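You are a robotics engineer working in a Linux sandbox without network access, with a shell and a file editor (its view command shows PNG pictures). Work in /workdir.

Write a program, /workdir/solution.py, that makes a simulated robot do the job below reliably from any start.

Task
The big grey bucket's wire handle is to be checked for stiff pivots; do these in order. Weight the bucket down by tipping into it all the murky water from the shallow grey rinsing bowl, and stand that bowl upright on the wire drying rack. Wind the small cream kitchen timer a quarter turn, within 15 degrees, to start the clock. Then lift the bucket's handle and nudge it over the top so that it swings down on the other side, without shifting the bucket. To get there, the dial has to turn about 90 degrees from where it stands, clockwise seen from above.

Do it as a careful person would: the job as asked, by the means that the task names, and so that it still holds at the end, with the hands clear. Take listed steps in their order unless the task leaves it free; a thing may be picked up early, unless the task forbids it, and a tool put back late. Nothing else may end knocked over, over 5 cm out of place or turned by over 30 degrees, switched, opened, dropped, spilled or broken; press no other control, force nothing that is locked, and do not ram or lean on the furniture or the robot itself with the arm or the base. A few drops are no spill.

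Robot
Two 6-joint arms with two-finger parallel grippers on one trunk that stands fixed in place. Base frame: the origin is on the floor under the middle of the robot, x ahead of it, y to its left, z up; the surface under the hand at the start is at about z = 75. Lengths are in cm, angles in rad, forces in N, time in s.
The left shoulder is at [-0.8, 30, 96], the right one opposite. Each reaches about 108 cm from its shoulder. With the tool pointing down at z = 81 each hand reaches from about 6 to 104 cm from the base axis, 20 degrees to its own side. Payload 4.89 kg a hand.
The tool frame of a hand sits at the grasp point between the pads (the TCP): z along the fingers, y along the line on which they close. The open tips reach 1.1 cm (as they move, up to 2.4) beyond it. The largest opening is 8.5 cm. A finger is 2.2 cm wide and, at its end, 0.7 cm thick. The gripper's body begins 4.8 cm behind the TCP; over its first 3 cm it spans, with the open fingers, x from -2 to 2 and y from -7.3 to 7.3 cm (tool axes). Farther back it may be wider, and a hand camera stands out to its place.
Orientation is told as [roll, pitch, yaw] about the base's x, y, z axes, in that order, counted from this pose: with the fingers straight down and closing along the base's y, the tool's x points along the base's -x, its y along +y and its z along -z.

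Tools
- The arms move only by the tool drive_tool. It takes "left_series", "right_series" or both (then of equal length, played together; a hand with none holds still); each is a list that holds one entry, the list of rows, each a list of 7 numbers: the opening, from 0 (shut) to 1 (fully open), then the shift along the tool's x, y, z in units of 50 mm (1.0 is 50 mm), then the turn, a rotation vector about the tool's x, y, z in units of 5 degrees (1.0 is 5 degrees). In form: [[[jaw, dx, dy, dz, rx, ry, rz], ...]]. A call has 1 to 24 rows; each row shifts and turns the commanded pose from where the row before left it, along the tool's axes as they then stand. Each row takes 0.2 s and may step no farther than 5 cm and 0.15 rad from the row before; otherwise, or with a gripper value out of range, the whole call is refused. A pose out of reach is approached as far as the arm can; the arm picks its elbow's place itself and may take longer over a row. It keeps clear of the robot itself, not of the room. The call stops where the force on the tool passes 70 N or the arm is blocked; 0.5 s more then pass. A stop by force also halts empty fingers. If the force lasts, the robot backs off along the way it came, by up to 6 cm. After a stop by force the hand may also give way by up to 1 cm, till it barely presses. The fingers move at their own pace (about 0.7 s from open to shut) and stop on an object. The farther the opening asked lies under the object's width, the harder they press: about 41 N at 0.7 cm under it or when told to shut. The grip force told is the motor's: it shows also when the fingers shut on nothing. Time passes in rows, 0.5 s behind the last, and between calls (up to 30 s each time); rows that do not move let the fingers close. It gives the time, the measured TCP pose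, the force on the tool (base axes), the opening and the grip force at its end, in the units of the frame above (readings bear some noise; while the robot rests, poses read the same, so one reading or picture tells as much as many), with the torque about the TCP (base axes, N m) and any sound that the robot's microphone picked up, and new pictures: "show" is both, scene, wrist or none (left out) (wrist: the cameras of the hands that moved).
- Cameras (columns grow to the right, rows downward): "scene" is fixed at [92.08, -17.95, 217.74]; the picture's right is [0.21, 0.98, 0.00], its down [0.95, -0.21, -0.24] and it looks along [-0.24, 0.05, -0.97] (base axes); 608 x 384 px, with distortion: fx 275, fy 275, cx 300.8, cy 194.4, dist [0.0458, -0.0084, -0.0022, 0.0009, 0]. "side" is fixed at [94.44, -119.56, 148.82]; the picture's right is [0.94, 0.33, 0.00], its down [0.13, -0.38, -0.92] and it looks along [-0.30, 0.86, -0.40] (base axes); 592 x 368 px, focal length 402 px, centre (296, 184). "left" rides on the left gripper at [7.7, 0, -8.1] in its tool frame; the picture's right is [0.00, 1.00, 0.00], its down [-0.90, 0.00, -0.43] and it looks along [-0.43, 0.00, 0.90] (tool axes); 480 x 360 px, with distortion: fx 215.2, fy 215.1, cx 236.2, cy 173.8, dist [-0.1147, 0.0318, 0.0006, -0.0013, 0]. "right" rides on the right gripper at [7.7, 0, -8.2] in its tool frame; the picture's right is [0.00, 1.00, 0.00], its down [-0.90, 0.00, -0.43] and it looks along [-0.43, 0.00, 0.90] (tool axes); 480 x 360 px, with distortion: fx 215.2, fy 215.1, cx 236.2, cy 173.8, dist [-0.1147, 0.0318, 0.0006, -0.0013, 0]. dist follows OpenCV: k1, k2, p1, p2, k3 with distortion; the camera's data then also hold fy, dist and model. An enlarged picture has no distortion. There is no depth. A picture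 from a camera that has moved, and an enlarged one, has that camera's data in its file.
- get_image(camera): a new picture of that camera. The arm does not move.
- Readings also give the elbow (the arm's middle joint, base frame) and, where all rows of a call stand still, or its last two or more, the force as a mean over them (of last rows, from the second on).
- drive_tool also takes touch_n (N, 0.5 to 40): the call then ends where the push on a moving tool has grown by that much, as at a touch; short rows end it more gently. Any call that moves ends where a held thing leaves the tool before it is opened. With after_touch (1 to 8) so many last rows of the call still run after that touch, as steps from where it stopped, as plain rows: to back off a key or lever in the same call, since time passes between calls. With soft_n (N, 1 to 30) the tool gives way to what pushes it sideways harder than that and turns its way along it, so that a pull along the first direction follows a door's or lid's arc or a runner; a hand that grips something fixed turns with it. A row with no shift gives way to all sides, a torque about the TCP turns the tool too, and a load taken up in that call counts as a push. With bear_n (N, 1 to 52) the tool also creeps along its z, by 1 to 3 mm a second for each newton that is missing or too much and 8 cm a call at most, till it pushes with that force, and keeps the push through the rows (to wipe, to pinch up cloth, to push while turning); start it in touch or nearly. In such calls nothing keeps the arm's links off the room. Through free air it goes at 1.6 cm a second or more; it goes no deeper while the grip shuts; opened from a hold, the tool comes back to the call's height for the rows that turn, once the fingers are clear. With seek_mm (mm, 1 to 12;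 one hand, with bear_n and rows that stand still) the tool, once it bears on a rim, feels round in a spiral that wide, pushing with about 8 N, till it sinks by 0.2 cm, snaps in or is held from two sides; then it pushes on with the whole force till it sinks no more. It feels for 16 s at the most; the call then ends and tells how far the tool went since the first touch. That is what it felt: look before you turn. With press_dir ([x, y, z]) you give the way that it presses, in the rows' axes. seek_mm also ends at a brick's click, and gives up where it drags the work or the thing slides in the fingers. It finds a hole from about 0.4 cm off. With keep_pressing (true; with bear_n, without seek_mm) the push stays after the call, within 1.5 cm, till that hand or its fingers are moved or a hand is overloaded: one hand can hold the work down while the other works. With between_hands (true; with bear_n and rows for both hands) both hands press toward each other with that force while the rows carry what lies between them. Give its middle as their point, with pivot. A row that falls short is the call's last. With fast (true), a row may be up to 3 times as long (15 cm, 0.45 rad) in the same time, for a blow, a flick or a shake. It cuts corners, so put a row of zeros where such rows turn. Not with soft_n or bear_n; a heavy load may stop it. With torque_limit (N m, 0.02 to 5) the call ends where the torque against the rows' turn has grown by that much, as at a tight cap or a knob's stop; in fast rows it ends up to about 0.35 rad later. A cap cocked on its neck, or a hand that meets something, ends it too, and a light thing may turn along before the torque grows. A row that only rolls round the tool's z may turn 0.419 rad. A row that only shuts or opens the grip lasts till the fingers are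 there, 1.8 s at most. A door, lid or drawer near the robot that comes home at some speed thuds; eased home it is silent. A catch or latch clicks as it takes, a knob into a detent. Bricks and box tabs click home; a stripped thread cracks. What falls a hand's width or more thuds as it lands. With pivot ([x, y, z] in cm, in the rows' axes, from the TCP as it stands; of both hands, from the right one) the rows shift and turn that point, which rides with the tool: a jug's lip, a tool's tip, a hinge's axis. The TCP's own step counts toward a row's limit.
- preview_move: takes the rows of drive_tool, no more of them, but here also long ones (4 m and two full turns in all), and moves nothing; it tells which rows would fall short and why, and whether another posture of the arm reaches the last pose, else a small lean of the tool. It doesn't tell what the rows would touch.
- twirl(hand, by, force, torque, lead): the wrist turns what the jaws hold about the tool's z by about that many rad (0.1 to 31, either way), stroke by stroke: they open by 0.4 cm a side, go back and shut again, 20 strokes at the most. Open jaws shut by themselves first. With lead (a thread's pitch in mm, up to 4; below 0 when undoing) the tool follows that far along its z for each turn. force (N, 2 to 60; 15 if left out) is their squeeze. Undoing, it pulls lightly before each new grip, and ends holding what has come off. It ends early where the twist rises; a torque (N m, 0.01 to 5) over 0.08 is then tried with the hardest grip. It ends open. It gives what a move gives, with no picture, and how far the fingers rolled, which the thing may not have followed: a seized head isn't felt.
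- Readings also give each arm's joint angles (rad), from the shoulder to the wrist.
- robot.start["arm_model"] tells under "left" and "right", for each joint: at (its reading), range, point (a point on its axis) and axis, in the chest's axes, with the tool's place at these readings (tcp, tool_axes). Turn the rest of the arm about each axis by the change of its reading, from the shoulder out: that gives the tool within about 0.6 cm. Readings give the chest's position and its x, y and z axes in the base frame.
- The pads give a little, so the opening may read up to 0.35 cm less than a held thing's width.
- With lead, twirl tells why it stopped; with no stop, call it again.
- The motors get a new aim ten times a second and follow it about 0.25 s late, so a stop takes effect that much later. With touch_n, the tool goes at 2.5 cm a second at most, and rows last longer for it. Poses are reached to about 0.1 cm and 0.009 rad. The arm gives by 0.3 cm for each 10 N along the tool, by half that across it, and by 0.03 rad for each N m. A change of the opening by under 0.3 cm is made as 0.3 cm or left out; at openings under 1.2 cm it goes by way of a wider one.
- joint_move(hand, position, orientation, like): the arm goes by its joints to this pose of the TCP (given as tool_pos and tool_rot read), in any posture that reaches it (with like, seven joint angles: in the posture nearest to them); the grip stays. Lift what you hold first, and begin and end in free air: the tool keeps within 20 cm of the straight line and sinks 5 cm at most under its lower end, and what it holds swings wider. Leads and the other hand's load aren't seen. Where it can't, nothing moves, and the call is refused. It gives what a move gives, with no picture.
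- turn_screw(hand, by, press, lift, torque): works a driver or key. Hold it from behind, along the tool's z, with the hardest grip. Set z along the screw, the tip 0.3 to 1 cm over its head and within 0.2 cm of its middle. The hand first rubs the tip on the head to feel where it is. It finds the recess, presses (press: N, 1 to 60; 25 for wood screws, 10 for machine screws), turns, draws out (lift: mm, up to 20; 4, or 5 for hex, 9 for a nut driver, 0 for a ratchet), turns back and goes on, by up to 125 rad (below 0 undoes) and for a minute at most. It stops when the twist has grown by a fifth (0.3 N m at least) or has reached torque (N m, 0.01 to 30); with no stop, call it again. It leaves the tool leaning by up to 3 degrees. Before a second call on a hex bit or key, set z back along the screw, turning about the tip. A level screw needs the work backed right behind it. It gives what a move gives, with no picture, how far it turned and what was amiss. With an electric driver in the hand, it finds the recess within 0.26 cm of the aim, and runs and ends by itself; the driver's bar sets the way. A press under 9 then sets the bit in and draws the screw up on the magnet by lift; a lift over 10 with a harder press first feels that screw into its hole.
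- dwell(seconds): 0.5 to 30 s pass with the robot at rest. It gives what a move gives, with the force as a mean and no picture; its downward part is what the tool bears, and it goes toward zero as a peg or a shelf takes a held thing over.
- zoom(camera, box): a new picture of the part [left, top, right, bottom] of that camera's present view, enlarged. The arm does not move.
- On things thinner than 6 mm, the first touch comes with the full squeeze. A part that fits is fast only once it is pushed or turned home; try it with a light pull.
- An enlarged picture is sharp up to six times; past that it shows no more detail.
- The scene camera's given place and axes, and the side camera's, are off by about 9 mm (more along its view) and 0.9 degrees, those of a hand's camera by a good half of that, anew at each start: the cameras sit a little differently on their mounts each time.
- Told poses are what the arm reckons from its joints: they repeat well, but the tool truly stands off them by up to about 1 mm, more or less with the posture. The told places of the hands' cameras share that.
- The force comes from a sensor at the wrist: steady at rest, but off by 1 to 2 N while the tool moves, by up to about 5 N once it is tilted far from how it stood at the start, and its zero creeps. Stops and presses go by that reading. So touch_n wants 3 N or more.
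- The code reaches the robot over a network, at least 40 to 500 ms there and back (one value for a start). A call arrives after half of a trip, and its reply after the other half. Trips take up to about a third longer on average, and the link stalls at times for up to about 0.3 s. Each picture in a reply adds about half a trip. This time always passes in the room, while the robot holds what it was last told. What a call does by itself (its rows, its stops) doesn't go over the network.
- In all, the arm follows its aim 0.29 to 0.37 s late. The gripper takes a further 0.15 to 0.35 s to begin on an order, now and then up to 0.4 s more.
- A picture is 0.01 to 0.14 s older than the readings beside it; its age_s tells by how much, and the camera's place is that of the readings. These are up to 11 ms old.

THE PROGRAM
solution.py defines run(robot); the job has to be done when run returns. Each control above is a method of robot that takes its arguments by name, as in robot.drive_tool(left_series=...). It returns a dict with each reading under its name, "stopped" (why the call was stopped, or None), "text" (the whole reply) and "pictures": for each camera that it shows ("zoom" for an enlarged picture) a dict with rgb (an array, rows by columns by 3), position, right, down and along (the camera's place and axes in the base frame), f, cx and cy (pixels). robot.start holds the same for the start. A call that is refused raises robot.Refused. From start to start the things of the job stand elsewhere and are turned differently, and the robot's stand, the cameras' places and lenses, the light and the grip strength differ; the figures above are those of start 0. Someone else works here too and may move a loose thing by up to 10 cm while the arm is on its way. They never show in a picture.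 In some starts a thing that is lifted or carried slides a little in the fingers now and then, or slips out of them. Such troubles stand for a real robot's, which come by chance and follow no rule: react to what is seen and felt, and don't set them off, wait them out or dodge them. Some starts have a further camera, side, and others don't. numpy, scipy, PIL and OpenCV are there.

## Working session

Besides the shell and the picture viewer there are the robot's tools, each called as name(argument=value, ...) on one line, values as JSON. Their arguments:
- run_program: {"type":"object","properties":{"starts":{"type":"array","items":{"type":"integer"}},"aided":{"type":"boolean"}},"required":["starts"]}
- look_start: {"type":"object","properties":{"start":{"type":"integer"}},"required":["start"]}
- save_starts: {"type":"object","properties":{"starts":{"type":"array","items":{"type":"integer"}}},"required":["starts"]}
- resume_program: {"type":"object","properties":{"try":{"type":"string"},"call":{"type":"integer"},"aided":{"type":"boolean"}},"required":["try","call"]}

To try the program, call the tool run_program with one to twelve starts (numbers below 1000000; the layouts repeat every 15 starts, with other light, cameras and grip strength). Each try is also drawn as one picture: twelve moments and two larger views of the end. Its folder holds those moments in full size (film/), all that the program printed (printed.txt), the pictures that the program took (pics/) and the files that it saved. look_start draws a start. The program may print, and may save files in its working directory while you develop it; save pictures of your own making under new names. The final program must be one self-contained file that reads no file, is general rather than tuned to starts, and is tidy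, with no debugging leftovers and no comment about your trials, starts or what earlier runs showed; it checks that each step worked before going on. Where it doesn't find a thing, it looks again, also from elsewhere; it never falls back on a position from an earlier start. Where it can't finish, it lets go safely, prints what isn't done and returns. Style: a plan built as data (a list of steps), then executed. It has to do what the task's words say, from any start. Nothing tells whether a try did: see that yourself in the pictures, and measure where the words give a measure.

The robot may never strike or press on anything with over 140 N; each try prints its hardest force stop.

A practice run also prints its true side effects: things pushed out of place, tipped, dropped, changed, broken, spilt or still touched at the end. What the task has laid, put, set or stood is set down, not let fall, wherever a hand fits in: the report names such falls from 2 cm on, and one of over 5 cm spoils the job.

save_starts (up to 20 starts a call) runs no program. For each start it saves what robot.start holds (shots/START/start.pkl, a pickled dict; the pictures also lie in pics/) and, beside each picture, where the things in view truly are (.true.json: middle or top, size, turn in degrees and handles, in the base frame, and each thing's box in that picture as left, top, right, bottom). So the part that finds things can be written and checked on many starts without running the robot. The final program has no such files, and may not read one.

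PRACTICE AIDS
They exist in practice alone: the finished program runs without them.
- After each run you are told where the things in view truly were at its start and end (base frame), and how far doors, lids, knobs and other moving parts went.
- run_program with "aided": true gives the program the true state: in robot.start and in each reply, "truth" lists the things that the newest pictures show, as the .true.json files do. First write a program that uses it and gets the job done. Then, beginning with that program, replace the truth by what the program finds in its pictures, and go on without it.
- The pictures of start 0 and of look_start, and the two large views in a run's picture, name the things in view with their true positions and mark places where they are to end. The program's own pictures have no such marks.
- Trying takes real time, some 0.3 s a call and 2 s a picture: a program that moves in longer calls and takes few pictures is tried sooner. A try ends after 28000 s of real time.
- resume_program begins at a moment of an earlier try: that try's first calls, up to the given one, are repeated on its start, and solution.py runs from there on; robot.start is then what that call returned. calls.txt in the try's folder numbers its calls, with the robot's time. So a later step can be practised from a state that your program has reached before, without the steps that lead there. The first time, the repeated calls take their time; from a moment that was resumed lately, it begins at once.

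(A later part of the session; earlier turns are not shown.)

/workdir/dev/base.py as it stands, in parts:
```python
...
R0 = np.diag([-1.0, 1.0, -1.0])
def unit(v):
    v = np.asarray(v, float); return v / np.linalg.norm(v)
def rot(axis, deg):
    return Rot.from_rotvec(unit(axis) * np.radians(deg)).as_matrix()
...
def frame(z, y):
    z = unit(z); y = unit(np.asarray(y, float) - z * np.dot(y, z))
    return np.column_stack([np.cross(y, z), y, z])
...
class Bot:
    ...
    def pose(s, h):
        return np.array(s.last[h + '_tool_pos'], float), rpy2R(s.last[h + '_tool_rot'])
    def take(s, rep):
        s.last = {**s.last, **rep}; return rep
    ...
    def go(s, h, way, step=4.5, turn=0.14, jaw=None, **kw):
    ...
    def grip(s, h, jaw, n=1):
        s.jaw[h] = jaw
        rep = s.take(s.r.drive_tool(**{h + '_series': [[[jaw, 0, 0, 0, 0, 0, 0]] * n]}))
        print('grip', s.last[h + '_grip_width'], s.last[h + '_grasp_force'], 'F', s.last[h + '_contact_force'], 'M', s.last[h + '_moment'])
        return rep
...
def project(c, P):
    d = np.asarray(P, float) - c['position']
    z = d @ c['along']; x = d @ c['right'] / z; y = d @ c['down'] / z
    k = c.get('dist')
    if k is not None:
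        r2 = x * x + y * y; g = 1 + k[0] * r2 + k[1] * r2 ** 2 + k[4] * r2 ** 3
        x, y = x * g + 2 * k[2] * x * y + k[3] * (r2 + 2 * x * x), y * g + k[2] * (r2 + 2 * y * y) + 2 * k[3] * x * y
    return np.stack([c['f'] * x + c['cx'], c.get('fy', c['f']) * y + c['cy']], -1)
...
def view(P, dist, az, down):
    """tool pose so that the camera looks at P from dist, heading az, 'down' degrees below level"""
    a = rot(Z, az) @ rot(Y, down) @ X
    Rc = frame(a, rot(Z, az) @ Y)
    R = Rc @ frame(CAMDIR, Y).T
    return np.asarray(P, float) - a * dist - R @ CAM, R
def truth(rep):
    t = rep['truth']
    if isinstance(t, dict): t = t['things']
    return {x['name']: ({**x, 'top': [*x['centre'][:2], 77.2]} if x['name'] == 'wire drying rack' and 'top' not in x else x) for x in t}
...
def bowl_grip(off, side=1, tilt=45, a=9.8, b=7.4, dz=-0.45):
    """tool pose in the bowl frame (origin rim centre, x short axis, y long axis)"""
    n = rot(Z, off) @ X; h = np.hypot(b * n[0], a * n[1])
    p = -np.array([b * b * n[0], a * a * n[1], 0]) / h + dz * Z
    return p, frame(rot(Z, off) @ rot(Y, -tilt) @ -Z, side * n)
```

```bash
cd /workdir/dev; cat > e7.py <<'E'
def ease(n):
    s = np.linspace(0, 1, n + 1)[1:]
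    return s * s * (3 - 2 * s)
import builtins
LOG = open('log.txt', 'w')
def print(*a): builtins.print(*a, file=LOG, flush=True)
def run(robot):
    D = []
    try: main(robot, D)
    finally: pickle.dump({'start': robot.start, 'shots': D}, open('data.pkl', 'wb'))
def main(robot, D):
    b = Bot(robot); T = dict(truth(robot.start))
    def keep(pic, tag):
        T.update(truth(b.last)); D.append(dict(tag=tag, pic=pic, pose=b.pose('right'), truth=dict(T), t=b.last['t'], width=b.last['right_grip_width'], force=b.last['right_contact_force'], moment=b.last['right_moment']))
    def look(cam='right', tag=''):
        pic = b.pic(cam); keep(pic, tag); t = T['grey rinsing bowl']
        p, R = b.pose('right')
        print('@', b.last['t'], tag, 'bowl', t['centre'], t['yaw'], t['tilt'], 'hand', R.T @ (np.array(t['centre']) - p), b.last['right_grip_width'], 'bk', T['slop bucket']['centre'][:2], T['slop bucket']['yaw'], 'dial', T['dial']['centre'][:2], T['dial']['now'], 'rack', T['wire drying rack']['top'][:2], T['slop bucket handle']['now'])
        return pic
    c0 = robot.start['pictures']['right']; p, R = b.pose('right')
    mount = {k: R.T @ (np.array(c0[k]) - (p if k == 'position' else 0)) for k in ('position', 'right', 'down', 'along')}
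    def zoom(P, rad, tag):
        p, R = b.pose('right'); c = {**c0, **{k: R @ v + (p if k == 'position' else 0) for k, v in mount.items()}}
        u = project(c, P); r = rad * c['f'] / np.dot(np.asarray(P) - c['position'], c['along'])
        box = [int(max(0, u[0] - r)), int(max(0, u[1] - r * .75)), int(min(480, u[0] + r)), int(min(360, u[1] + r * .75))]
        rep = b.take(robot.zoom(camera='right', box=box)); keep({**rep['pictures']['zoom'], 'box': box}, tag)
    def smooth(a, z, n):
        w = Rot.from_matrix(z[1] @ a[1].T).as_rotvec()
        return [(a[0] + (z[0] - a[0]) * s, Rot.from_rotvec(w * s).as_matrix() @ a[1]) for s in ease(n)]
    g, G = bowl_grip(5, -1, 25); g = g + 2.05 * G[:, 2]
    def tool(c, H): return np.array(c) + H @ g, H @ G
    b.go('left', [(np.array([40, 50, 130.]), rot(Z, 40) @ R0), (np.array([5, 92, 130.]), rot(Z, 100) @ R0)])
    look('scene', 'scene')
    for i, v in enumerate([((48, -5, 80), 55, 75, 62), ((55, -20, 75), 55, 0, 85), ((45, -45, 75), 50, -75, 65), ((50, -20, 75), 55, -150, 62), ((75, -25, 75), 55, -50, 50), ((100, -20, 75), 45, 0, 60)]):
        b.go('right', [view(*v)]); look('right', 'survey%d' % i)
    def grasp():
        t = T['grey rinsing bowl']; c = np.array(t['centre']); c[2] = 81.4
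        return c, (t['yaw'] + 90 + 90) % 180 - 90
    c, h = grasp(); p, R = tool(c, rot(Z, h))
    b.go('right', [(p - 7 * R[:, 2] + 12 * Z, R), (p - 7 * R[:, 2] + 4 * Z, R)], jaw=0.55)
    look('right', 'pre')
    c, h = grasp(); p, R = tool(c, rot(Z, h))
    b.go('right', [(p - 5.5 * R[:, 2], R)], step=2)
    look('right', 'pre2')
    b.go('right', [(p, R)], step=1, touch_n=4); look('right', 'around')
    b.grip('right', 0); look('right', 'grip')
    H = rot(Z, h)
    b.go('right', [tool(c + 3 * Z, H)], step=0.6); look('right', 'lift')
    c1 = c + [-8, 0, 22]
    b.go('right', [tool(*x) for x in smooth((c + 3 * Z, H), (c1, H), 14)]); look('right', 'up')
    if b.last['right_grip_width'] < 0.5: return
    bk = np.array(T['slop bucket']['centre'])
    def pour(t, h=-10, phi=-70):
        d = rot(Z, phi) @ X; H = rot(Z, h) @ rot(np.cross(Z, d), t)
        Lp = np.array([8.5**2 * d[0], 10.9**2 * d[1], 0]) / np.hypot(8.5 * d[0], 10.9 * d[1]); low = min(0, (H @ (-3.2 * d - 6.4 * Z))[2])
        return np.array([bk[0], bk[1], 104.5 - low + max(0, t - 85) * 0.05]) - H @ Lp, H
    c2 = np.array([72, -5, 112.]); H2 = rot(Z, 15)
    b.go('right', [tool(*x) for x in smooth((c1, H), (c2, H2), 16)]); look('right', 'carry')
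    if b.last['right_grip_width'] < 0.5: return
    bk = np.array(T['slop bucket']['centre'])
    b.go('right', [tool(*x) for x in smooth((c2, H2), pour(0), 18)]); look('right', 'over')
    for t0, t1 in ((0, 40), (40, 80), (80, 105)):
        b.go('right', [tool(*pour(t)) for t in np.linspace(t0, t1, 21)[1:]])
    rep = b.take(robot.dwell(seconds=2)); look('right', 'poured')
    b.go('right', [tool(*pour(t)) for t in np.linspace(105, 0, 23)[1:]]); look('right', 'back')
    rk = np.array(T['wire drying rack']['top'])
    c3 = np.array([52, -15, 113.])
    b.go('right', [tool(c3, rot(Z, -80)), tool(rk * [1, 1, 0] + [0, -5, 111], rot(Z, -130)), tool(rk + [0, -5, 26], rot(Z, -180))], step=3, turn=0.1); look('right', 'high rack')
    b.go('right', [tool(rk + [0, -4, 14], rot(Z, -180)), tool(rk + [0, 0, 10], rot(Z, -180))], step=3, turn=0.1); look('right', 'above rack')
    rk = np.array(T['wire drying rack']['top'])
    b.go('right', [tool(rk + [0, 0, 9], rot(Z, -180))], step=1)
    b.go('right', [tool(rk + [0, 0, 5.4], rot(Z, -180))], step=0.2, touch_n=3); look('right', 'down')
    b.grip('right', 0.55)
    p, R = b.pose('right')
    b.go('right', [(p - 6 * R[:, 2], R), (p - 7 * R[:, 2] + 12 * Z, R)], step=1.5); look('right', 'released')
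    def ring(azs, tag):
        for i, az in enumerate(azs):
            d = np.array(T['dial']['centre']); d[2] = 79
            b.go('right', [(d + 15 * Z - 9 * rot(Z, az) @ X, rot(Z, az) @ R0)], jaw=1.0)
            if tag == 'before' and i == 0: look('right', 'timer')
            zoom(np.array(T['dial']['centre']) - Z, 6, tag + str(i))
    b.go('right', [(np.array([50, -35, 105.]), rot(Z, -110) @ R0)], jaw=1.0); look('right', 'clear')
    ring((-140, -20, 100), 'before')
    d = np.array(T['dial']['centre']); R = rot(Z, 135) @ R0
    b.go('right', [(d + [0, 0, 7], R)]); look('right', 'dial')
    d = np.array(T['dial']['centre']); d[2] = 80.6
    b.go('right', [(d + 3.5 * Z, R)], step=1.5); look('right', 'dial2')
    b.go('right', [(d, R)], step=1.5)
    b.grip('right', 0.6)
    b.take(robot.drive_tool(right_series=[[[0.6, 0, 0, 0, 0, 0, 0]] * 3], bear_n=9)); b.take(robot.drive_tool(right_series=[[[0.6, 0, 0, 0, 0, 0, 94 / 75]] * 15], bear_n=9))
    b.grip('right', 1.0); p, R = b.pose('right')
    b.go('right', [(p + 13 * Z, R)])
    ring((100, -20, -140), 'after')
    hd = T['slop bucket handle']; pv = np.array(hd['pivot']); n = np.array(hd['handles'][0]) - pv; n[2] = 0; n = unit(n); u = np.cross(Z, n)
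    az = np.degrees(np.arctan2(-n[1], -n[0]))
    b.go('right', [(np.array([45, -35, 115.]), rot(Z, -30) @ R0), view(pv + 8 * n, 36, az, 80)]); look('right', 'handle0')
    b.go('right', [view(pv + 12 * n, 30, az, 50)]); look('right', 'handle1'); zoom(pv + 14.6 * n, 9, 'handle1z')
    def prod(th, al, sl, gap=0):
        zt = -n * np.cos(np.radians(al)) - Z * np.sin(np.radians(al)); m = -n * np.sin(np.radians(al)) + Z * np.cos(np.radians(al))
        C = pv + 14.6 * (rot(u, th) @ Z)
        return C - (0.95 + 1.1 + gap) * m + (sl - 2.4) * zt, frame(zt, -u)
    p, R = prod(93, 55, 1.85); p = p - 1.0 * Z
    b.go('right', [(p + 5 * n + 5 * Z, R), (p + 3 * n, R)], jaw=0); look('right', 'handle2')
    b.go('right', [(p, R)], step=0.7)
    b.go('right', [prod(th, 55, np.interp(th, [45, 65, 76, 82, 93], [2, 1.1, 1.1, 1.6, 1.85])) for th in np.linspace(93, 60, 12)]); look('right', 'lifted')
    b.go('right', [prod(th, np.interp(th, [-15, 40], [85, 55]), np.interp(th, [45, 65], [2, 1.1])) for th in np.linspace(60, -15, 20)[1:]]); look('right', 'top')
    p, R = b.pose('right')
    b.go('right', [(p + 6 * Z + 5 * n, R)], step=1.5)
    b.go('right', [view(pv - 8 * n, 36, az, 85)], jaw=1.0); look('right', 'flipped')
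    look('scene', 'end')
E
cat base.py e7.py > ../solution.py
```

```text
(no output)
```

run_program(starts=[22,23,24,25,26,27], aided=true)

```text
start 22: the program ran to its end; ended at 168 s after 90 calls; force stops 0; side effects: none; picture: runs/010_start22/film.png
truly, at the start (base frame, cm): grey rinsing bowl middle [99.7, -17.0, 78.2], turned -50.0 degrees; slop bucket middle [47.0, 15.0, 88.2], turned 0.0 degrees; wire drying rack top [38.0, -18.0, 77.2], turned -90.0 degrees; dial middle [39.0, -39.1, 79.8], turned to 0.0 degrees (shut 0.0, open 355.0); slop bucket handle middle [47.0, 1.7, 98.8], turned to 93.0 degrees (shut 93.0, open -93.0)
truly, at the end (base frame, cm): grey rinsing bowl middle [38.0, -18.1, 80.4], turned 90.0 degrees; slop bucket middle [47.0, 15.0, 88.2], turned 0.0 degrees; wire drying rack top [38.0, -18.0, 77.2], turned -90.0 degrees; dial middle [39.0, -39.1, 79.8], turned to 89.6 degrees (shut 0.0, open 355.0); slop bucket handle middle [47.0, 28.3, 98.8], turned to -93.0 degrees (shut 93.0, open -93.0)
truly, parts that move: dial turns from 0 (shut) to 355 (open) degrees: 0 at the start, 0 to 94 on the way, 89.6 at the end; slop bucket handle turns from 93 (shut) to -93 (open) degrees: 93 at the start, -93 to 93 on the way, -93 at the end; lilac turntable turns from 0 (shut) to 360 (open) degrees: -0 at the start, -0 to -0 on the way, -0 at the end

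start 23: the program ran to its end; ended at 152 s after 89 calls; force stops 0; side effects: none; picture: runs/010_start23/film.png
truly, at the start (base frame, cm): grey rinsing bowl middle [99.7, -22.0, 78.2], turned -50.0 degrees; slop bucket middle [45.0, 6.3, 88.2], turned -88.0 degrees; wire drying rack top [38.0, -23.0, 77.2], turned -90.0 degrees; dial middle [40.5, -44.9, 79.8], turned to 0.0 degrees (shut 0.0, open 355.0); slop bucket handle middle [31.7, 5.7, 98.8], turned to 93.0 degrees (shut 93.0, open -93.0)
truly, at the end (base frame, cm): grey rinsing bowl middle [37.9, -23.0, 80.4], turned 90.0 degrees; slop bucket middle [45.0, 6.3, 88.2], turned -87.0 degrees; wire drying rack top [38.0, -23.0, 77.2], turned -90.0 degrees; dial middle [40.5, -44.9, 79.8], turned to 89.2 degrees (shut 0.0, open 355.0); slop bucket handle middle [58.3, 6.9, 98.8], turned to -93.0 degrees (shut 93.0, open -93.0)
truly, parts that move: dial turns from 0 (shut) to 355 (open) degrees: 0 at the start, 0 to 92.9 on the way, 89.2 at the end; slop bucket handle turns from 93 (shut) to -93 (open) degrees: 93 at the start, -93 to 93 on the way, -93 at the end; lilac turntable turns from 0 (shut) to 360 (open) degrees: -0 at the start, -0 to -0 on the way, -0 at the end; kitchen scale tare button slides from 0 (shut) to 2 (open) mm: -0 at the start, -0 to -0 on the way, -0 at the end

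start 24: the program ran to its end; ended at 150 s after 90 calls; force stops 0; side effects: none; picture: runs/010_start24/film.png
truly, at the start (base frame, cm): grey rinsing bowl middle [99.7, -17.0, 78.2], turned -50.0 degrees; slop bucket middle [47.0, 15.0, 88.2], turned 0.0 degrees; wire drying rack top [38.0, -18.0, 77.2], turned -90.0 degrees; dial middle [44.7, -51.6, 79.8], turned to 0.0 degrees (shut 0.0, open 355.0); slop bucket handle middle [47.0, 1.7, 98.8], turned to 93.0 degrees (shut 93.0, open -93.0)
truly, at the end (base frame, cm): grey rinsing bowl middle [37.8, -18.1, 80.4], turned 90.0 degrees; slop bucket middle [47.0, 15.0, 88.2], turned 0.0 degrees; wire drying rack top [38.0, -18.0, 77.2], turned -90.0 degrees; dial middle [44.7, -51.6, 79.8], turned to 89.6 degrees (shut 0.0, open 355.0); slop bucket handle middle [47.0, 28.3, 98.8], turned to -93.0 degrees (shut 93.0, open -93.0)
truly, parts that move: dial turns from 0 (shut) to 355 (open) degrees: 0 at the start, 0 to 93.4 on the way, 89.6 at the end; slop bucket handle turns from 93 (shut) to -93 (open) degrees: 93 at the start, -93 to 93 on the way, -93 at the end; lilac turntable turns from 0 (shut) to 360 (open) degrees: -0 at the start, -0 to -0 on the way, -0 at the end

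start 25: the program ran to its end; ended at 150 s after 90 calls; force stops 0; side effects: none; picture: runs/010_start25/film.png
truly, at the start (base frame, cm): grey rinsing bowl middle [99.7, -22.0, 78.2], turned -50.0 degrees; slop bucket middle [47.0, 10.0, 88.2], turned 0.0 degrees; wire drying rack top [38.0, -23.0, 77.2], turned -90.0 degrees; dial middle [36.6, -62.0, 79.8], turned to 0.0 degrees (shut 0.0, open 355.0); slop bucket handle middle [47.0, -3.3, 98.8], turned to 93.0 degrees (shut 93.0, open -93.0)
truly, at the end (base frame, cm): grey rinsing bowl middle [38.2, -22.9, 80.4], turned 90.0 degrees; slop bucket middle [47.0, 10.0, 88.2], turned 0.0 degrees; wire drying rack top [38.0, -23.0, 77.2], turned -90.0 degrees; dial middle [36.6, -62.0, 79.8], turned to 0.0 degrees (shut 0.0, open 355.0); slop bucket handle middle [47.0, 23.3, 98.8], turned to -93.0 degrees (shut 93.0, open -93.0)
truly, parts that move: dial turns from 0 (shut) to 355 (open) degrees: 0 at the start, 0 to 0 on the way, 0 at the end; slop bucket handle turns from 93 (shut) to -93 (open) degrees: 93 at the start, -93 to 93 on the way, -93 at the end; lilac turntable turns from 0 (shut) to 360 (open) degrees: -0 at the start, -0 to -0 on the way, -0 at the end

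start 26: the program ran to its end; ended at 160 s after 90 calls; force stops 0; side effects: none; picture: runs/010_start26/film.png
truly, at the start (base frame, cm): grey rinsing bowl middle [99.7, -22.0, 78.2], turned -50.0 degrees; slop bucket middle [47.0, 10.0, 88.2], turned 0.0 degrees; wire drying rack top [38.0, -23.0, 77.2], turned -90.0 degrees; dial middle [45.8, -66.7, 79.8], turned to 0.0 degrees (shut 0.0, open 355.0); slop bucket handle middle [47.0, -3.3, 98.8], turned to 93.0 degrees (shut 93.0, open -93.0)
truly, at the end (base frame, cm): grey rinsing bowl middle [38.0, -22.7, 80.4], turned 88.0 degrees; slop bucket middle [47.0, 10.0, 88.2], turned 0.0 degrees; wire drying rack top [38.0, -23.0, 77.2], turned -90.0 degrees; dial middle [46.2, -66.6, 79.8], turned to 28.8 degrees (shut 0.0, open 355.0); slop bucket handle middle [47.0, 23.3, 98.8], turned to -93.0 degrees (shut 93.0, open -93.0)
truly, parts that move: dial turns from 0 (shut) to 355 (open) degrees: 0 at the start, 0 to 32.8 on the way, 28.8 at the end; slop bucket handle turns from 93 (shut) to -93 (open) degrees: 93 at the start, -93 to 93 on the way, -93 at the end; lilac turntable turns from 0 (shut) to 360 (open) degrees: -0 at the start, -0 to -0 on the way, -0 at the end

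start 27: the program ran to its end; ended at 177 s after 90 calls; force stops 0; side effects: none; picture: runs/010_start27/film.png
truly, at the start (base frame, cm): grey rinsing bowl middle [104.7, -17.0, 78.2], turned -50.0 degrees; slop bucket middle [52.0, 15.0, 88.2], turned 0.0 degrees; wire drying rack top [43.0, -18.0, 77.2], turned -90.0 degrees; dial middle [50.6, -50.6, 79.8], turned to 0.0 degrees (shut 0.0, open 355.0); slop bucket handle middle [52.0, 1.7, 98.8], turned to 93.0 degrees (shut 93.0, open -93.0)
truly, at the end (base frame, cm): grey rinsing bowl middle [43.2, -17.9, 80.4], turned 88.0 degrees; slop bucket middle [52.0, 15.0, 88.2], turned 0.0 degrees; wire drying rack top [43.0, -18.0, 77.2], turned -90.0 degrees; dial middle [50.6, -50.6, 79.8], turned to 89.5 degrees (shut 0.0, open 355.0); slop bucket handle middle [52.0, 28.3, 98.8], turned to -93.0 degrees (shut 93.0, open -93.0)
truly, parts that move: dial turns from 0 (shut) to 355 (open) degrees: 0 at the start, 0 to 94.1 on the way, 89.5 at the end; slop bucket handle turns from 93 (shut) to -93 (open) degrees: 93 at the start, -93 to 93 on the way, -93 at the end; lilac turntable turns from 0 (shut) to 360 (open) degrees: -0 at the start, -0 to -0 on the way, -0 at the end
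```

```bash
cd /workdir; for s in 25 26; do echo == $s; grep -A32 ' clear ' runs/010_start$s/log.txt | cut -c1-200 | sed 's/bowl .* dial/dial/'; done; for s in 22 23 24 25 26 27; do echo == $s; grep -e ' grip ' -e ' lift ' -e ' up ' -e ' carry ' -e ' over ' -e ' back ' -e 'above' runs/010_start$s/log.txt | sed 's/bk .*//'; done
```

```text
== 25
@ 91.5 clear dial [36.6, -62.0] 0.0 rack [38.0, -23.0] 93.0
right t 93.6 at [ 43.53 -56.28  94.02] err [ 0.04 -0.07  0.02] rot [ 0.06 -0.25  0.2 ] F [-0.3, 0.0, 0.1] M [-0.01, -0.04, 0.02] w 8.49
@ 93.6 timer dial [36.6, -62.0] 0.0 rack [38.0, -23.0] 93.0
right t 97.5 at [ 28.16 -58.86  93.98] err [ 0.02  0.06 -0.02] rot [-0.1  -0.27  0.  ] F [0.4, -0.2, -0.1] M [0.05, 0.05, -0.01] w 8.49
right t 101.3 at [ 38.19 -70.92  94.02] err [ 0.03 -0.06  0.02] rot [-0.22  0.25 -0.02] F [-0.1, -0.2, 0.2] M [0.03, -0.04, -0.01] w 8.49
right t 102.8 at [ 37.39 -66.15  90.23] err [ 0.79 -4.15  3.43] rot [ -0.08   0.3  -17.08] F [-0.4, -0.3, 0.1] M [0.05, -0.05, -0.01] w 8.49
@ 102.8 dial dial [36.6, -62.0] 0.0 rack [38.0, -23.0] 93.0
right t 103.8 at [ 37.43 -65.92  90.04] err [ 0.83 -3.92  5.94] rot [ -0.05   0.25 -16.63] F [0.1, -0.8, 0.2] M [0.11, 0.0, -0.01] w 8.49
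@ 103.8 dial2 dial [36.6, -62.0] 0.0 rack [38.0, -23.0] 93.0
right t 104.8 at [ 37.56 -65.53  89.29] err [ 0.96 -3.53  8.69] rot [ -0.43   0.18 -15.77] F [-0.4, -0.5, 0.5] M [0.06, -0.05, 0.01] w 8.49
grip 5.07 0.1 F [-0.3, -0.4, 0.4] M [0.04, -0.02, -0.01]
grip 8.52 0.1 F [0.1, 0.0, 0.7] M [0.0, 0.0, 0.0]
right t 114.8 at [ 37.5  -65.52  97.37] err [-0.09  0.06 -0.08] rot [-0.13 -0.12  0.  ] F [-0.2, 0.1, 0.5] M [-0.01, -0.03, -0.05] w 8.52
right t 117.5 at [ 38.18 -70.92  93.99] err [ 0.02 -0.06 -0.01] rot [-0.11 -0.02  0.1 ] F [-0.3, -0.1, 0.5] M [0.0, -0.01, -0.01] w 8.52
right t 121.3 at [ 28.16 -58.91  93.99] err [ 0.02  0.01 -0.01] rot [-0.13 -0.2   0.  ] F [0.1, -0.4, -0.2] M [0.07, 0.02, -0.03] w 8.52
right t 125.2 at [ 43.52 -56.17  93.96] err [ 0.03  0.04 -0.04] rot [0.02 0.24 0.08] F [-0.5, -0.1, 0.4] M [-0.01, -0.06, -0.01] w 8.52
right t 132.8 at [ 46.98   0.82 125.17] err [-0.02 -0.18  0.12] rot [ 0.11 -0.17 -0.06] F [0.1, -0.7, 0.0] M [0.07, -0.02, -0.03] w 8.52
@ 132.8 handle0 dial [36.6, -62.0] 0.0 rack [38.0, -23.0] 93.0
right t 134.4 at [ 46.99 -11.67 116.62] err [-0.01  0.11  0.1 ] rot [ 0.19 -0.17  0.03] F [0.1, 0.4, 0.4] M [-0.08, 0.02, 0.01] w 8.52
@ 134.4 handle1 dial [36.6, -62.0] 0.0 rack [38.0, -23.0] 93.0
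right t 136.5 at [46.93 -9.61 96.96] err [-0.07 -0.04 -0.05] rot [-0.34  0.47  0.22] F [0.3, 0.7, 0.1] M [-0.11, 0.04, 0.05] w 0.0
@ 136.5 handle2 dial [36.6, -62.0] 0.0 rack [38.0, -23.0] 93.0
right t 138.3 at [46.97 -6.63 97.  ] err [-0.03 -0.06 -0.01] rot [ 0.18 -0.09  0.12] F [0.3, 0.6, 0.4] M [-0.1, 0.04, 0.05] w 0.0
right t 141.5 at [ 47.02  -4.94 106.52] err [ 0.02 -0.    0.02] rot [ 0.18 -0.09 -0.34] F [0.1, 0.1, 0.2] M [-0.16, 0.05, 0.01] w 0.0
@ 141.5 lifted dial [36.6, -62.0] 0.0 rack [38.0, -23.0] 59.9
right t 146.1 at [ 46.95  11.77 113.72] err [-0.05  0.07 -0.1 ] rot [-0.02  0.11  0.14] F [0.1, -0.5, 0.4] M [0.06, 0.0, -0.01] w 0.0
@ 146.1 top dial [36.6, -62.0] 0.0 rack [38.0, -23.0] -93.0
right t 148.2 at [ 46.95   6.75 119.76] err [ 0.   -0.02  0.04] rot [0. 0. 0.] F [-0.2, 0.0, -0.2] M [0.0, -0.02, -0.01] w 0.0
right t 149.7 at [ 47.    14.82 123.21] err [ 0.   -4.41 -1.83] rot [ 9.23 -0.27  0.15] F [-0.2, -0.5, 0.3] M [0.07, -0.06, 0.0] w 8.52
@ 149.7 flipped dial [36.6, -62.0] 0.0 rack [38.0, -23.0] -93.0
@ 149.7 end dial [36.6, -62.0] 0.0 rack [38.0, -23.0] -93.0
== 26
@ 97.0 clear dial [45.8, -66.7] 0.0 rack [38.0, -23.0] 93.0
right t 99.5 at [ 52.65 -60.93  94.1 ] err [-0.04 -0.02  0.1 ] rot [-0.1  -0.24  0.03] F [0.6, 0.5, -0.2] M [-0.06, 0.08, 0.01] w 8.47
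@ 99.5 timer dial [45.8, -66.7] 0.0 rack [38.0, -23.0] 93.0
right t 103.7 at [ 37.44 -63.6   93.99] err [ 0.1   0.02 -0.01] rot [0.03 0.42 0.18] F [0.1, -0.8, -0.4] M [0.12, 0.01, -0.01] w 8.47
right t 107.7 at [ 47.26 -75.57  94.09] err [-0.1  -0.01  0.09] rot [-0.34 -0.06 -0.02] F [0.0, 0.4, 0.2] M [-0.07, -0.02, 0.0] w 8.47
right t 109.6 at [ 46.35 -68.94  88.71] err [ 0.55 -2.24  1.91] rot [ 0.29  0.02 -9.58] F [-0.1, -0.4, 0.8] M [0.05, -0.04, 0.03] w 8.47
@ 109.6 dial dial [45.8, -66.7] 0.0 rack [38.0, -23.0] 93.0
right t 110.8 at [ 46.38 -68.51  88.17] err [ 0.58 -1.81  4.07] rot [-0.4   0.03 -9.01] F [0.0, -0.6, -0.1] M [0.1, -0.01, 0.01] w 8.47
@ 110.8 dial2 dial [45.8, -66.7] 0.0 rack [38.0, -23.0] 93.0
right t 112.0 at [ 46.41 -68.31  87.53] err [ 0.61 -1.61  6.93] rot [-0.29  0.51 -8.49] F [-0.3, -0.1, 0.5] M [0.02, -0.05, 0.02] w 8.47
grip 5.08 0.1 F [-0.4, 0.1, 0.1] M [-0.01, -0.06, 0.01]
grip 8.51 0.2 F [0.5, -0.2, -0.4] M [0.04, 0.09, 0.01]
right t 122.2 at [ 46.35 -68.24  95.85] err [ 0.    0.1  -0.33] rot [-0.62 -0.52 -0.05] F [0.3, -0.5, -1.2] M [0.06, 0.04, 0.0] w 8.51
right t 124.8 at [ 47.4  -75.59  94.  ] err [ 0.04 -0.03  0.  ] rot [0.32 0.47 0.5 ] F [0.1, 0.1, 0.4] M [-0.01, 0.0, 0.01] w 8.51
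right t 129.0 at [ 37.71 -63.45  93.91] err [-0.03  0.07 -0.09] rot [-0.14 -0.38 -0.28] F [0.9, -0.5, 0.3] M [0.09, 0.1, 0.0] w 8.51
right t 133.1 at [ 53.13 -60.74  93.94] err [ 0.04  0.07 -0.06] rot [0.22 0.18 0.2 ] F [-0.3, 0.1, -0.4] M [0.0, -0.05, 0.01] w 8.51
right t 140.9 at [ 47.04   0.96 125.04] err [ 0.04 -0.04 -0.01] rot [-0.12  0.11  0.15] F [-0.9, -0.7, -0.5] M [0.09, -0.13, 0.02] w 8.51
@ 140.9 handle0 dial [46.2, -66.6] 30.7 rack [38.0, -23.0] 93.0
right t 142.8 at [ 47.01 -11.81 116.59] err [ 0.01 -0.03  0.07] rot [ 0.53 -0.22 -0.05] F [0.2, -0.2, -0.3] M [0.06, 0.05, 0.01] w 8.51
@ 142.8 handle1 dial [46.2, -66.6] 30.5 rack [38.0, -23.0] 93.0
right t 145.3 at [46.96 -9.71 96.95] err [-0.04 -0.14 -0.06] rot [-0.62  0.24 -0.05] F [0.1, 1.2, -0.2] M [-0.06, -0.02, 0.03] w 0.0
@ 145.3 handle2 dial [46.2, -66.6] 30.2 rack [38.0, -23.0] 93.0
right t 147.3 at [46.98 -6.59 97.  ] err [-0.02 -0.02 -0.01] rot [ 0.18  0.09 -0.15] F [0.3, 1.1, 0.8] M [-0.12, -0.02, 0.04] w 0.0
right t 150.5 at [ 47.05  -4.95 106.57] err [ 0.05 -0.01  0.07] rot [ 0.12 -0.42 -0.11] F [-0.1, 0.7, 0.0] M [-0.12, -0.05, 0.02] w 0.0
@ 150.5 lifted dial [46.2, -66.6] 29.7 rack [38.0, -23.0] 59.5
right t 155.3 at [ 46.94  11.76 113.73] err [-0.06  0.06 -0.09] rot [-0.02  0.29  0.21] F [0.2, 0.5, 0.1] M [-0.06, -0.01, 0.02] w 0.0
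@ 155.3 top dial [46.2, -66.6] 29.2 rack [38.0, -23.0] -93.0
right t 157.6 at [ 46.95   6.82 119.8 ] err [0.01 0.06 0.07] rot [ 0.11  0.   -0.  ] F [0.8, 0.4, -0.6] M [-0.04, 0.11, 0.01] w 0.0
right t 159.2 at [ 46.91  14.77 123.15] err [-0.09 -4.46 -1.89] rot [ 9.18 -0.09  0.33] F [0.3, -0.8, 0.0] M [0.1, 0.03, 0.01] w 8.51
@ 159.2 flipped dial [46.2, -66.6] 28.8 rack [38.0, -23.0] -93.0
@ 159.2 end dial [46.2, -66.6] 28.8 rack [38.0, -23.0] -93.0
== 22
@ 37.3 grip bowl [99.7, -16.9, 78.3] -50.0 1 hand [-0.56 -5.79  3.32] 1.48 
@ 39.7 lift bowl [99.7, -16.9, 81.6] -50.0 1 hand [-0.61 -5.8   3.36] 1.48 
@ 43.8 up bowl [91.8, -16.9, 100.5] -50.0 1 hand [-0.52 -5.81  3.39] 1.48 
@ 48.2 carry bowl [72.1, -4.8, 109.0] -75.0 1 hand [-0.56 -5.8   3.42] 1.48 
@ 53.0 over bowl [46.7, 25.7, 107.8] -100.0 0 hand [-0.53 -5.75  3.43] 1.48 
@ 76.3 back bowl [46.6, 25.7, 107.9] -100.0 0 hand [-0.54 -5.75  3.54] 1.48 
@ 87.3 above rack bowl [37.8, -18.1, 84.2] 90.0 0 hand [-0.52 -5.73  3.41] 1.48 
== 23
@ 34.6 grip bowl [99.8, -22.0, 78.4] -50.0 1 hand [-0.47 -5.77  3.37] 1.48 
@ 37.6 lift bowl [99.7, -21.9, 81.5] -50.0 1 hand [-0.55 -5.77  3.4 ] 1.48 
@ 41.2 up bowl [91.6, -22.0, 100.3] -50.0 1 hand [-0.52 -5.71  3.44] 1.48 
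@ 45.3 carry bowl [72.0, -5.0, 108.9] -75.0 1 hand [-0.47 -5.77  3.44] 1.48 
@ 49.8 over bowl [44.7, 17.1, 107.8] -100.0 1 hand [-0.5  -5.74  3.46] 1.48 
@ 72.0 back bowl [44.7, 17.0, 107.9] -100.0 0 hand [-0.48 -5.72  3.5 ] 1.48 
@ 81.8 above rack bowl [37.9, -23.1, 84.2] 90.0 1 hand [-0.53 -5.75  3.43] 1.48 
== 24
@ 33.1 grip bowl [99.7, -17.0, 78.2] -50.0 0 hand [-0.53 -5.65  3.5 ] 1.44 
@ 35.2 lift bowl [99.7, -16.9, 81.3] -50.0 0 hand [-0.53 -5.69  3.56] 1.41 
@ 38.9 up bowl [91.8, -17.0, 100.3] -50.0 0 hand [-0.47 -5.65  3.56] 1.41 
@ 42.9 carry bowl [72.1, -4.8, 108.8] -75.0 0 hand [-0.57 -5.65  3.55] 1.41 
@ 47.3 over bowl [46.6, 25.7, 107.6] -100.0 0 hand [-0.51 -5.66  3.58] 1.41 
@ 69.4 back bowl [46.6, 25.8, 107.8] -100.0 0 hand [-0.55 -5.67  3.56] 1.47 
@ 79.5 above rack bowl [37.8, -18.1, 84.1] 90.0 0 hand [-0.5  -5.73  3.54] 1.47 
== 25
@ 34.2 grip bowl [99.7, -21.9, 78.2] -49.0 0 hand [-0.5  -5.68  3.54] 1.44 
@ 36.2 lift bowl [99.6, -22.1, 80.5] -50.0 6 hand [-0.48 -5.1   4.19] 1.35 
@ 39.9 up bowl [91.6, -22.2, 99.4] -50.0 6 hand [-0.44 -5.09  4.3 ] 1.35 
@ 44.2 carry bowl [71.9, -5.1, 107.9] -75.0 7 hand [-0.38 -5.07  4.32] 1.35 
@ 48.6 over bowl [46.4, 20.7, 106.8] -99.0 7 hand [-0.37 -5.    4.28] 1.35 
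@ 70.8 back bowl [46.4, 20.6, 107.2] -100.0 5 hand [-0.39 -5.28  4.03] 1.44 
@ 80.8 above rack bowl [38.0, -22.9, 83.2] 91.0 6 hand [-0.32 -5.22  4.26] 1.44 
== 26
@ 36.6 grip bowl [99.8, -21.9, 78.2] -49.0 0 hand [-0.48 -5.71  3.53] 1.43 
@ 38.9 lift bowl [99.6, -22.1, 80.6] -49.0 6 hand [-0.45 -5.23  4.1 ] 1.36 
@ 43.5 up bowl [91.7, -22.2, 99.4] -50.0 6 hand [-0.45 -5.17  4.23] 1.36 
@ 47.9 carry bowl [71.8, -5.1, 108.0] -74.0 6 hand [-0.41 -5.16  4.27] 1.36 
@ 52.5 over bowl [46.5, 20.7, 106.8] -100.0 7 hand [-0.3  -5.14  4.23] 1.36 
@ 75.1 back bowl [46.4, 20.6, 107.1] -100.0 6 hand [-0.33 -5.25  4.11] 1.43 
@ 85.5 above rack bowl [38.0, -22.7, 83.4] 90.0 6 hand [-0.23 -5.27  4.13] 1.43 
== 27
@ 40.2 grip bowl [104.7, -16.9, 78.2] -50.0 0 hand [-0.57 -5.75  3.57] 1.44 
@ 42.9 lift bowl [104.7, -17.0, 81.1] -50.0 1 hand [-0.51 -5.54  3.74] 1.4 
@ 47.2 up bowl [96.8, -16.9, 100.0] -50.0 2 hand [-0.5  -5.51  3.78] 1.4 
@ 51.9 carry bowl [72.0, -4.9, 108.5] -75.0 2 hand [-0.54 -5.47  3.83] 1.4 
@ 56.9 over bowl [51.5, 25.7, 106.8] -100.0 6 hand [-0.45 -5.14  4.26] 1.37 
@ 81.3 back bowl [51.5, 25.6, 107.0] -100.0 7 hand [-0.4  -5.24  4.28] 1.44 
@ 92.7 above rack bowl [43.0, -17.8, 83.2] 89.0 7 hand [-0.35 -5.18  4.28] 1.44 
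```

View /workdir/runs/010_start25/film.png

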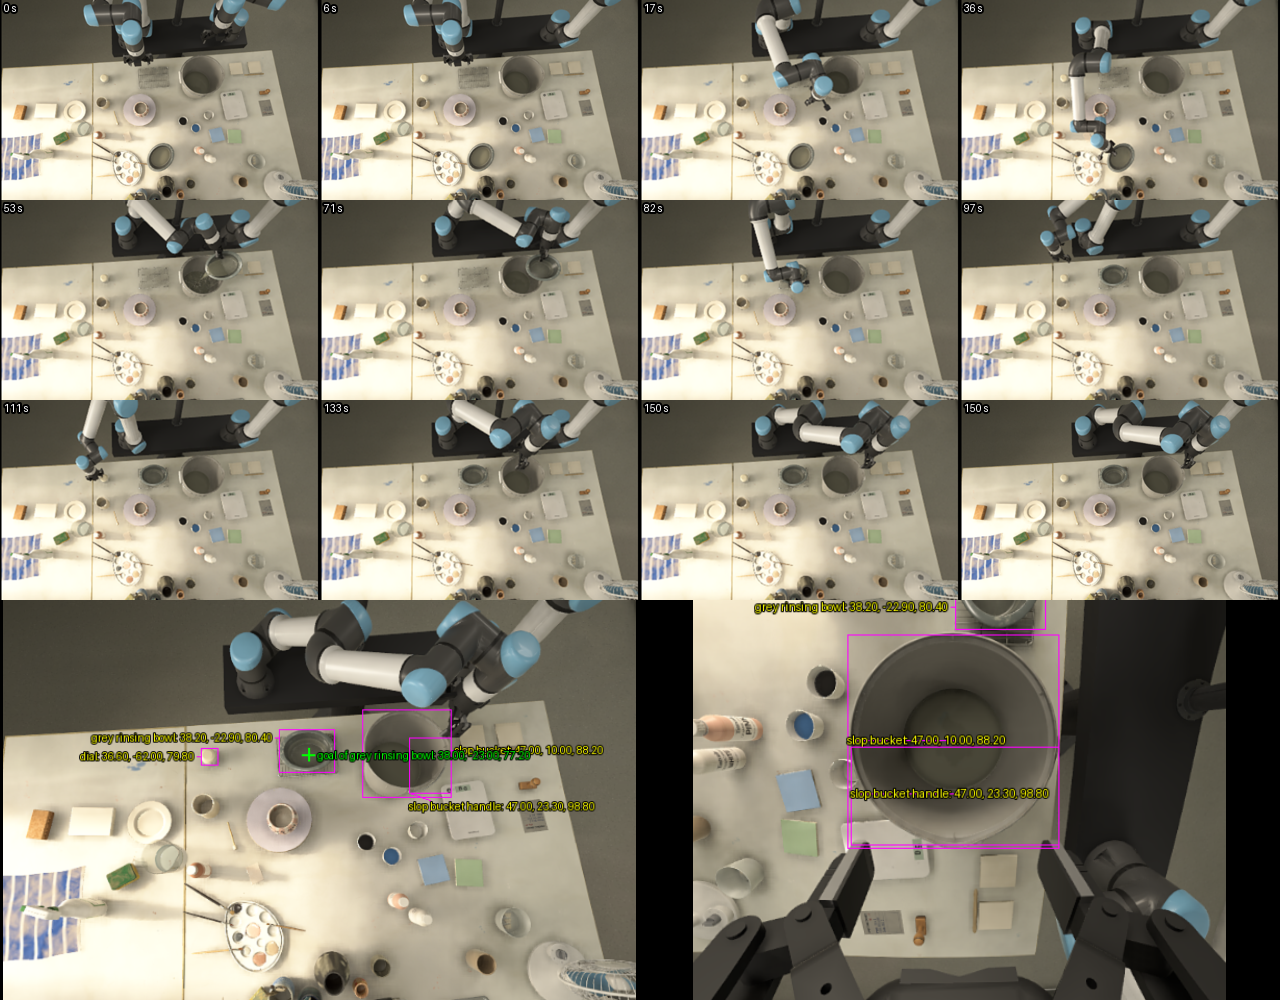

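```bash
cd /workdir/dev; cat > show.py <<'E'
import sys,pickle,numpy as np
from PIL import Image, ImageDraw
def mont(ims,cols,out='/workdir/pics/a.png',labels=None):
    ims=[Image.fromarray(np.ascontiguousarray(i).astype(np.uint8)).convert('RGB') for i in ims]
    w=max(i.width for i in ims); h=max(i.height for i in ims)
    W=Image.new('RGB',(w*cols,h*((len(ims)+cols-1)//cols)))
    for k,i in enumerate(ims):
        W.paste(i,((k%cols)*w,(k//cols)*h))
        if labels: ImageDraw.Draw(W).text(((k%cols)*w+3,(k//cols)*h+3),str(labels[k]),fill=(255,0,0))
    W.save(out)
def load(r): return pickle.load(open(f'/workdir/runs/{r}/data.pkl','rb'))
if __name__=='__main__':
    runs=sys.argv[1].split(','); tags=sys.argv[3:]; ims=[];L=[]
    for r in runs:
        for s in load(r)['shots']:
            if any(s['tag']==t or (t.endswith('*') and s['tag'].startswith(t[:-1])) for t in tags): ims.append(s['pic']['rgb']); L.append(r+' '+s['tag'])
    mont(ims,int(sys.argv[2]),labels=L)
E
python show.py 010_start25,010_start23 3 'survey*'; python - <<'E'
from show import *
d=load('010_start25')
for s in d['shots'][1:2]+[x for x in d['shots'] if x['tag']=='before0']: print({k:(v.shape if k=='rgb' else v) for k,v in s['pic'].items()}, s['pose'])
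E
```

```text
{'position': array([ 41.17, -29.96, 128.67]), 'right': array([-0.9652,  0.2615,  0.0013]), 'down': array([0.2314, 0.8518, 0.4701]), 'along': array([ 0.1218,  0.4541, -0.8826]), 'f': 215.2, 'cx': 236.2, 'cy': 173.8, 'fy': 215.1, 'dist': array([-0.1147,  0.0318,  0.0006, -0.0013,  0.    ]), 'model': 'radial', 'age_s': 0.138, 'rgb': (360, 480, 3)} (array([ 43.37, -22.15, 120.8 ]), array([[-0.26244607, -0.96488363,  0.01102922],
       [-0.96403273,  0.26267771,  0.0405132 ],
       [-0.04198765,  0.        , -0.99911813]]))
{'position': array([ 49.28, -51.42, 102.26]), 'right': array([ 6.451e-01, -7.641e-01,  6.000e-04]), 'down': array([-0.6911, -0.5831,  0.4272]), 'along': array([-0.326 , -0.276 , -0.9042]), 'f': 1112.8, 'cx': 248.5, 'cy': -21.8, 'age_s': 0.131, 'rgb': (358, 480, 3), 'box': [189, 178, 280, 246]} (array([ 43.53, -56.28,  94.02]), array([[ 0.76380909,  0.6454276 ,  0.00434612],
       [ 0.64542983, -0.76381884,  0.0010541 ],
       [ 0.00399999,  0.00199998, -0.99999   ]]))
```

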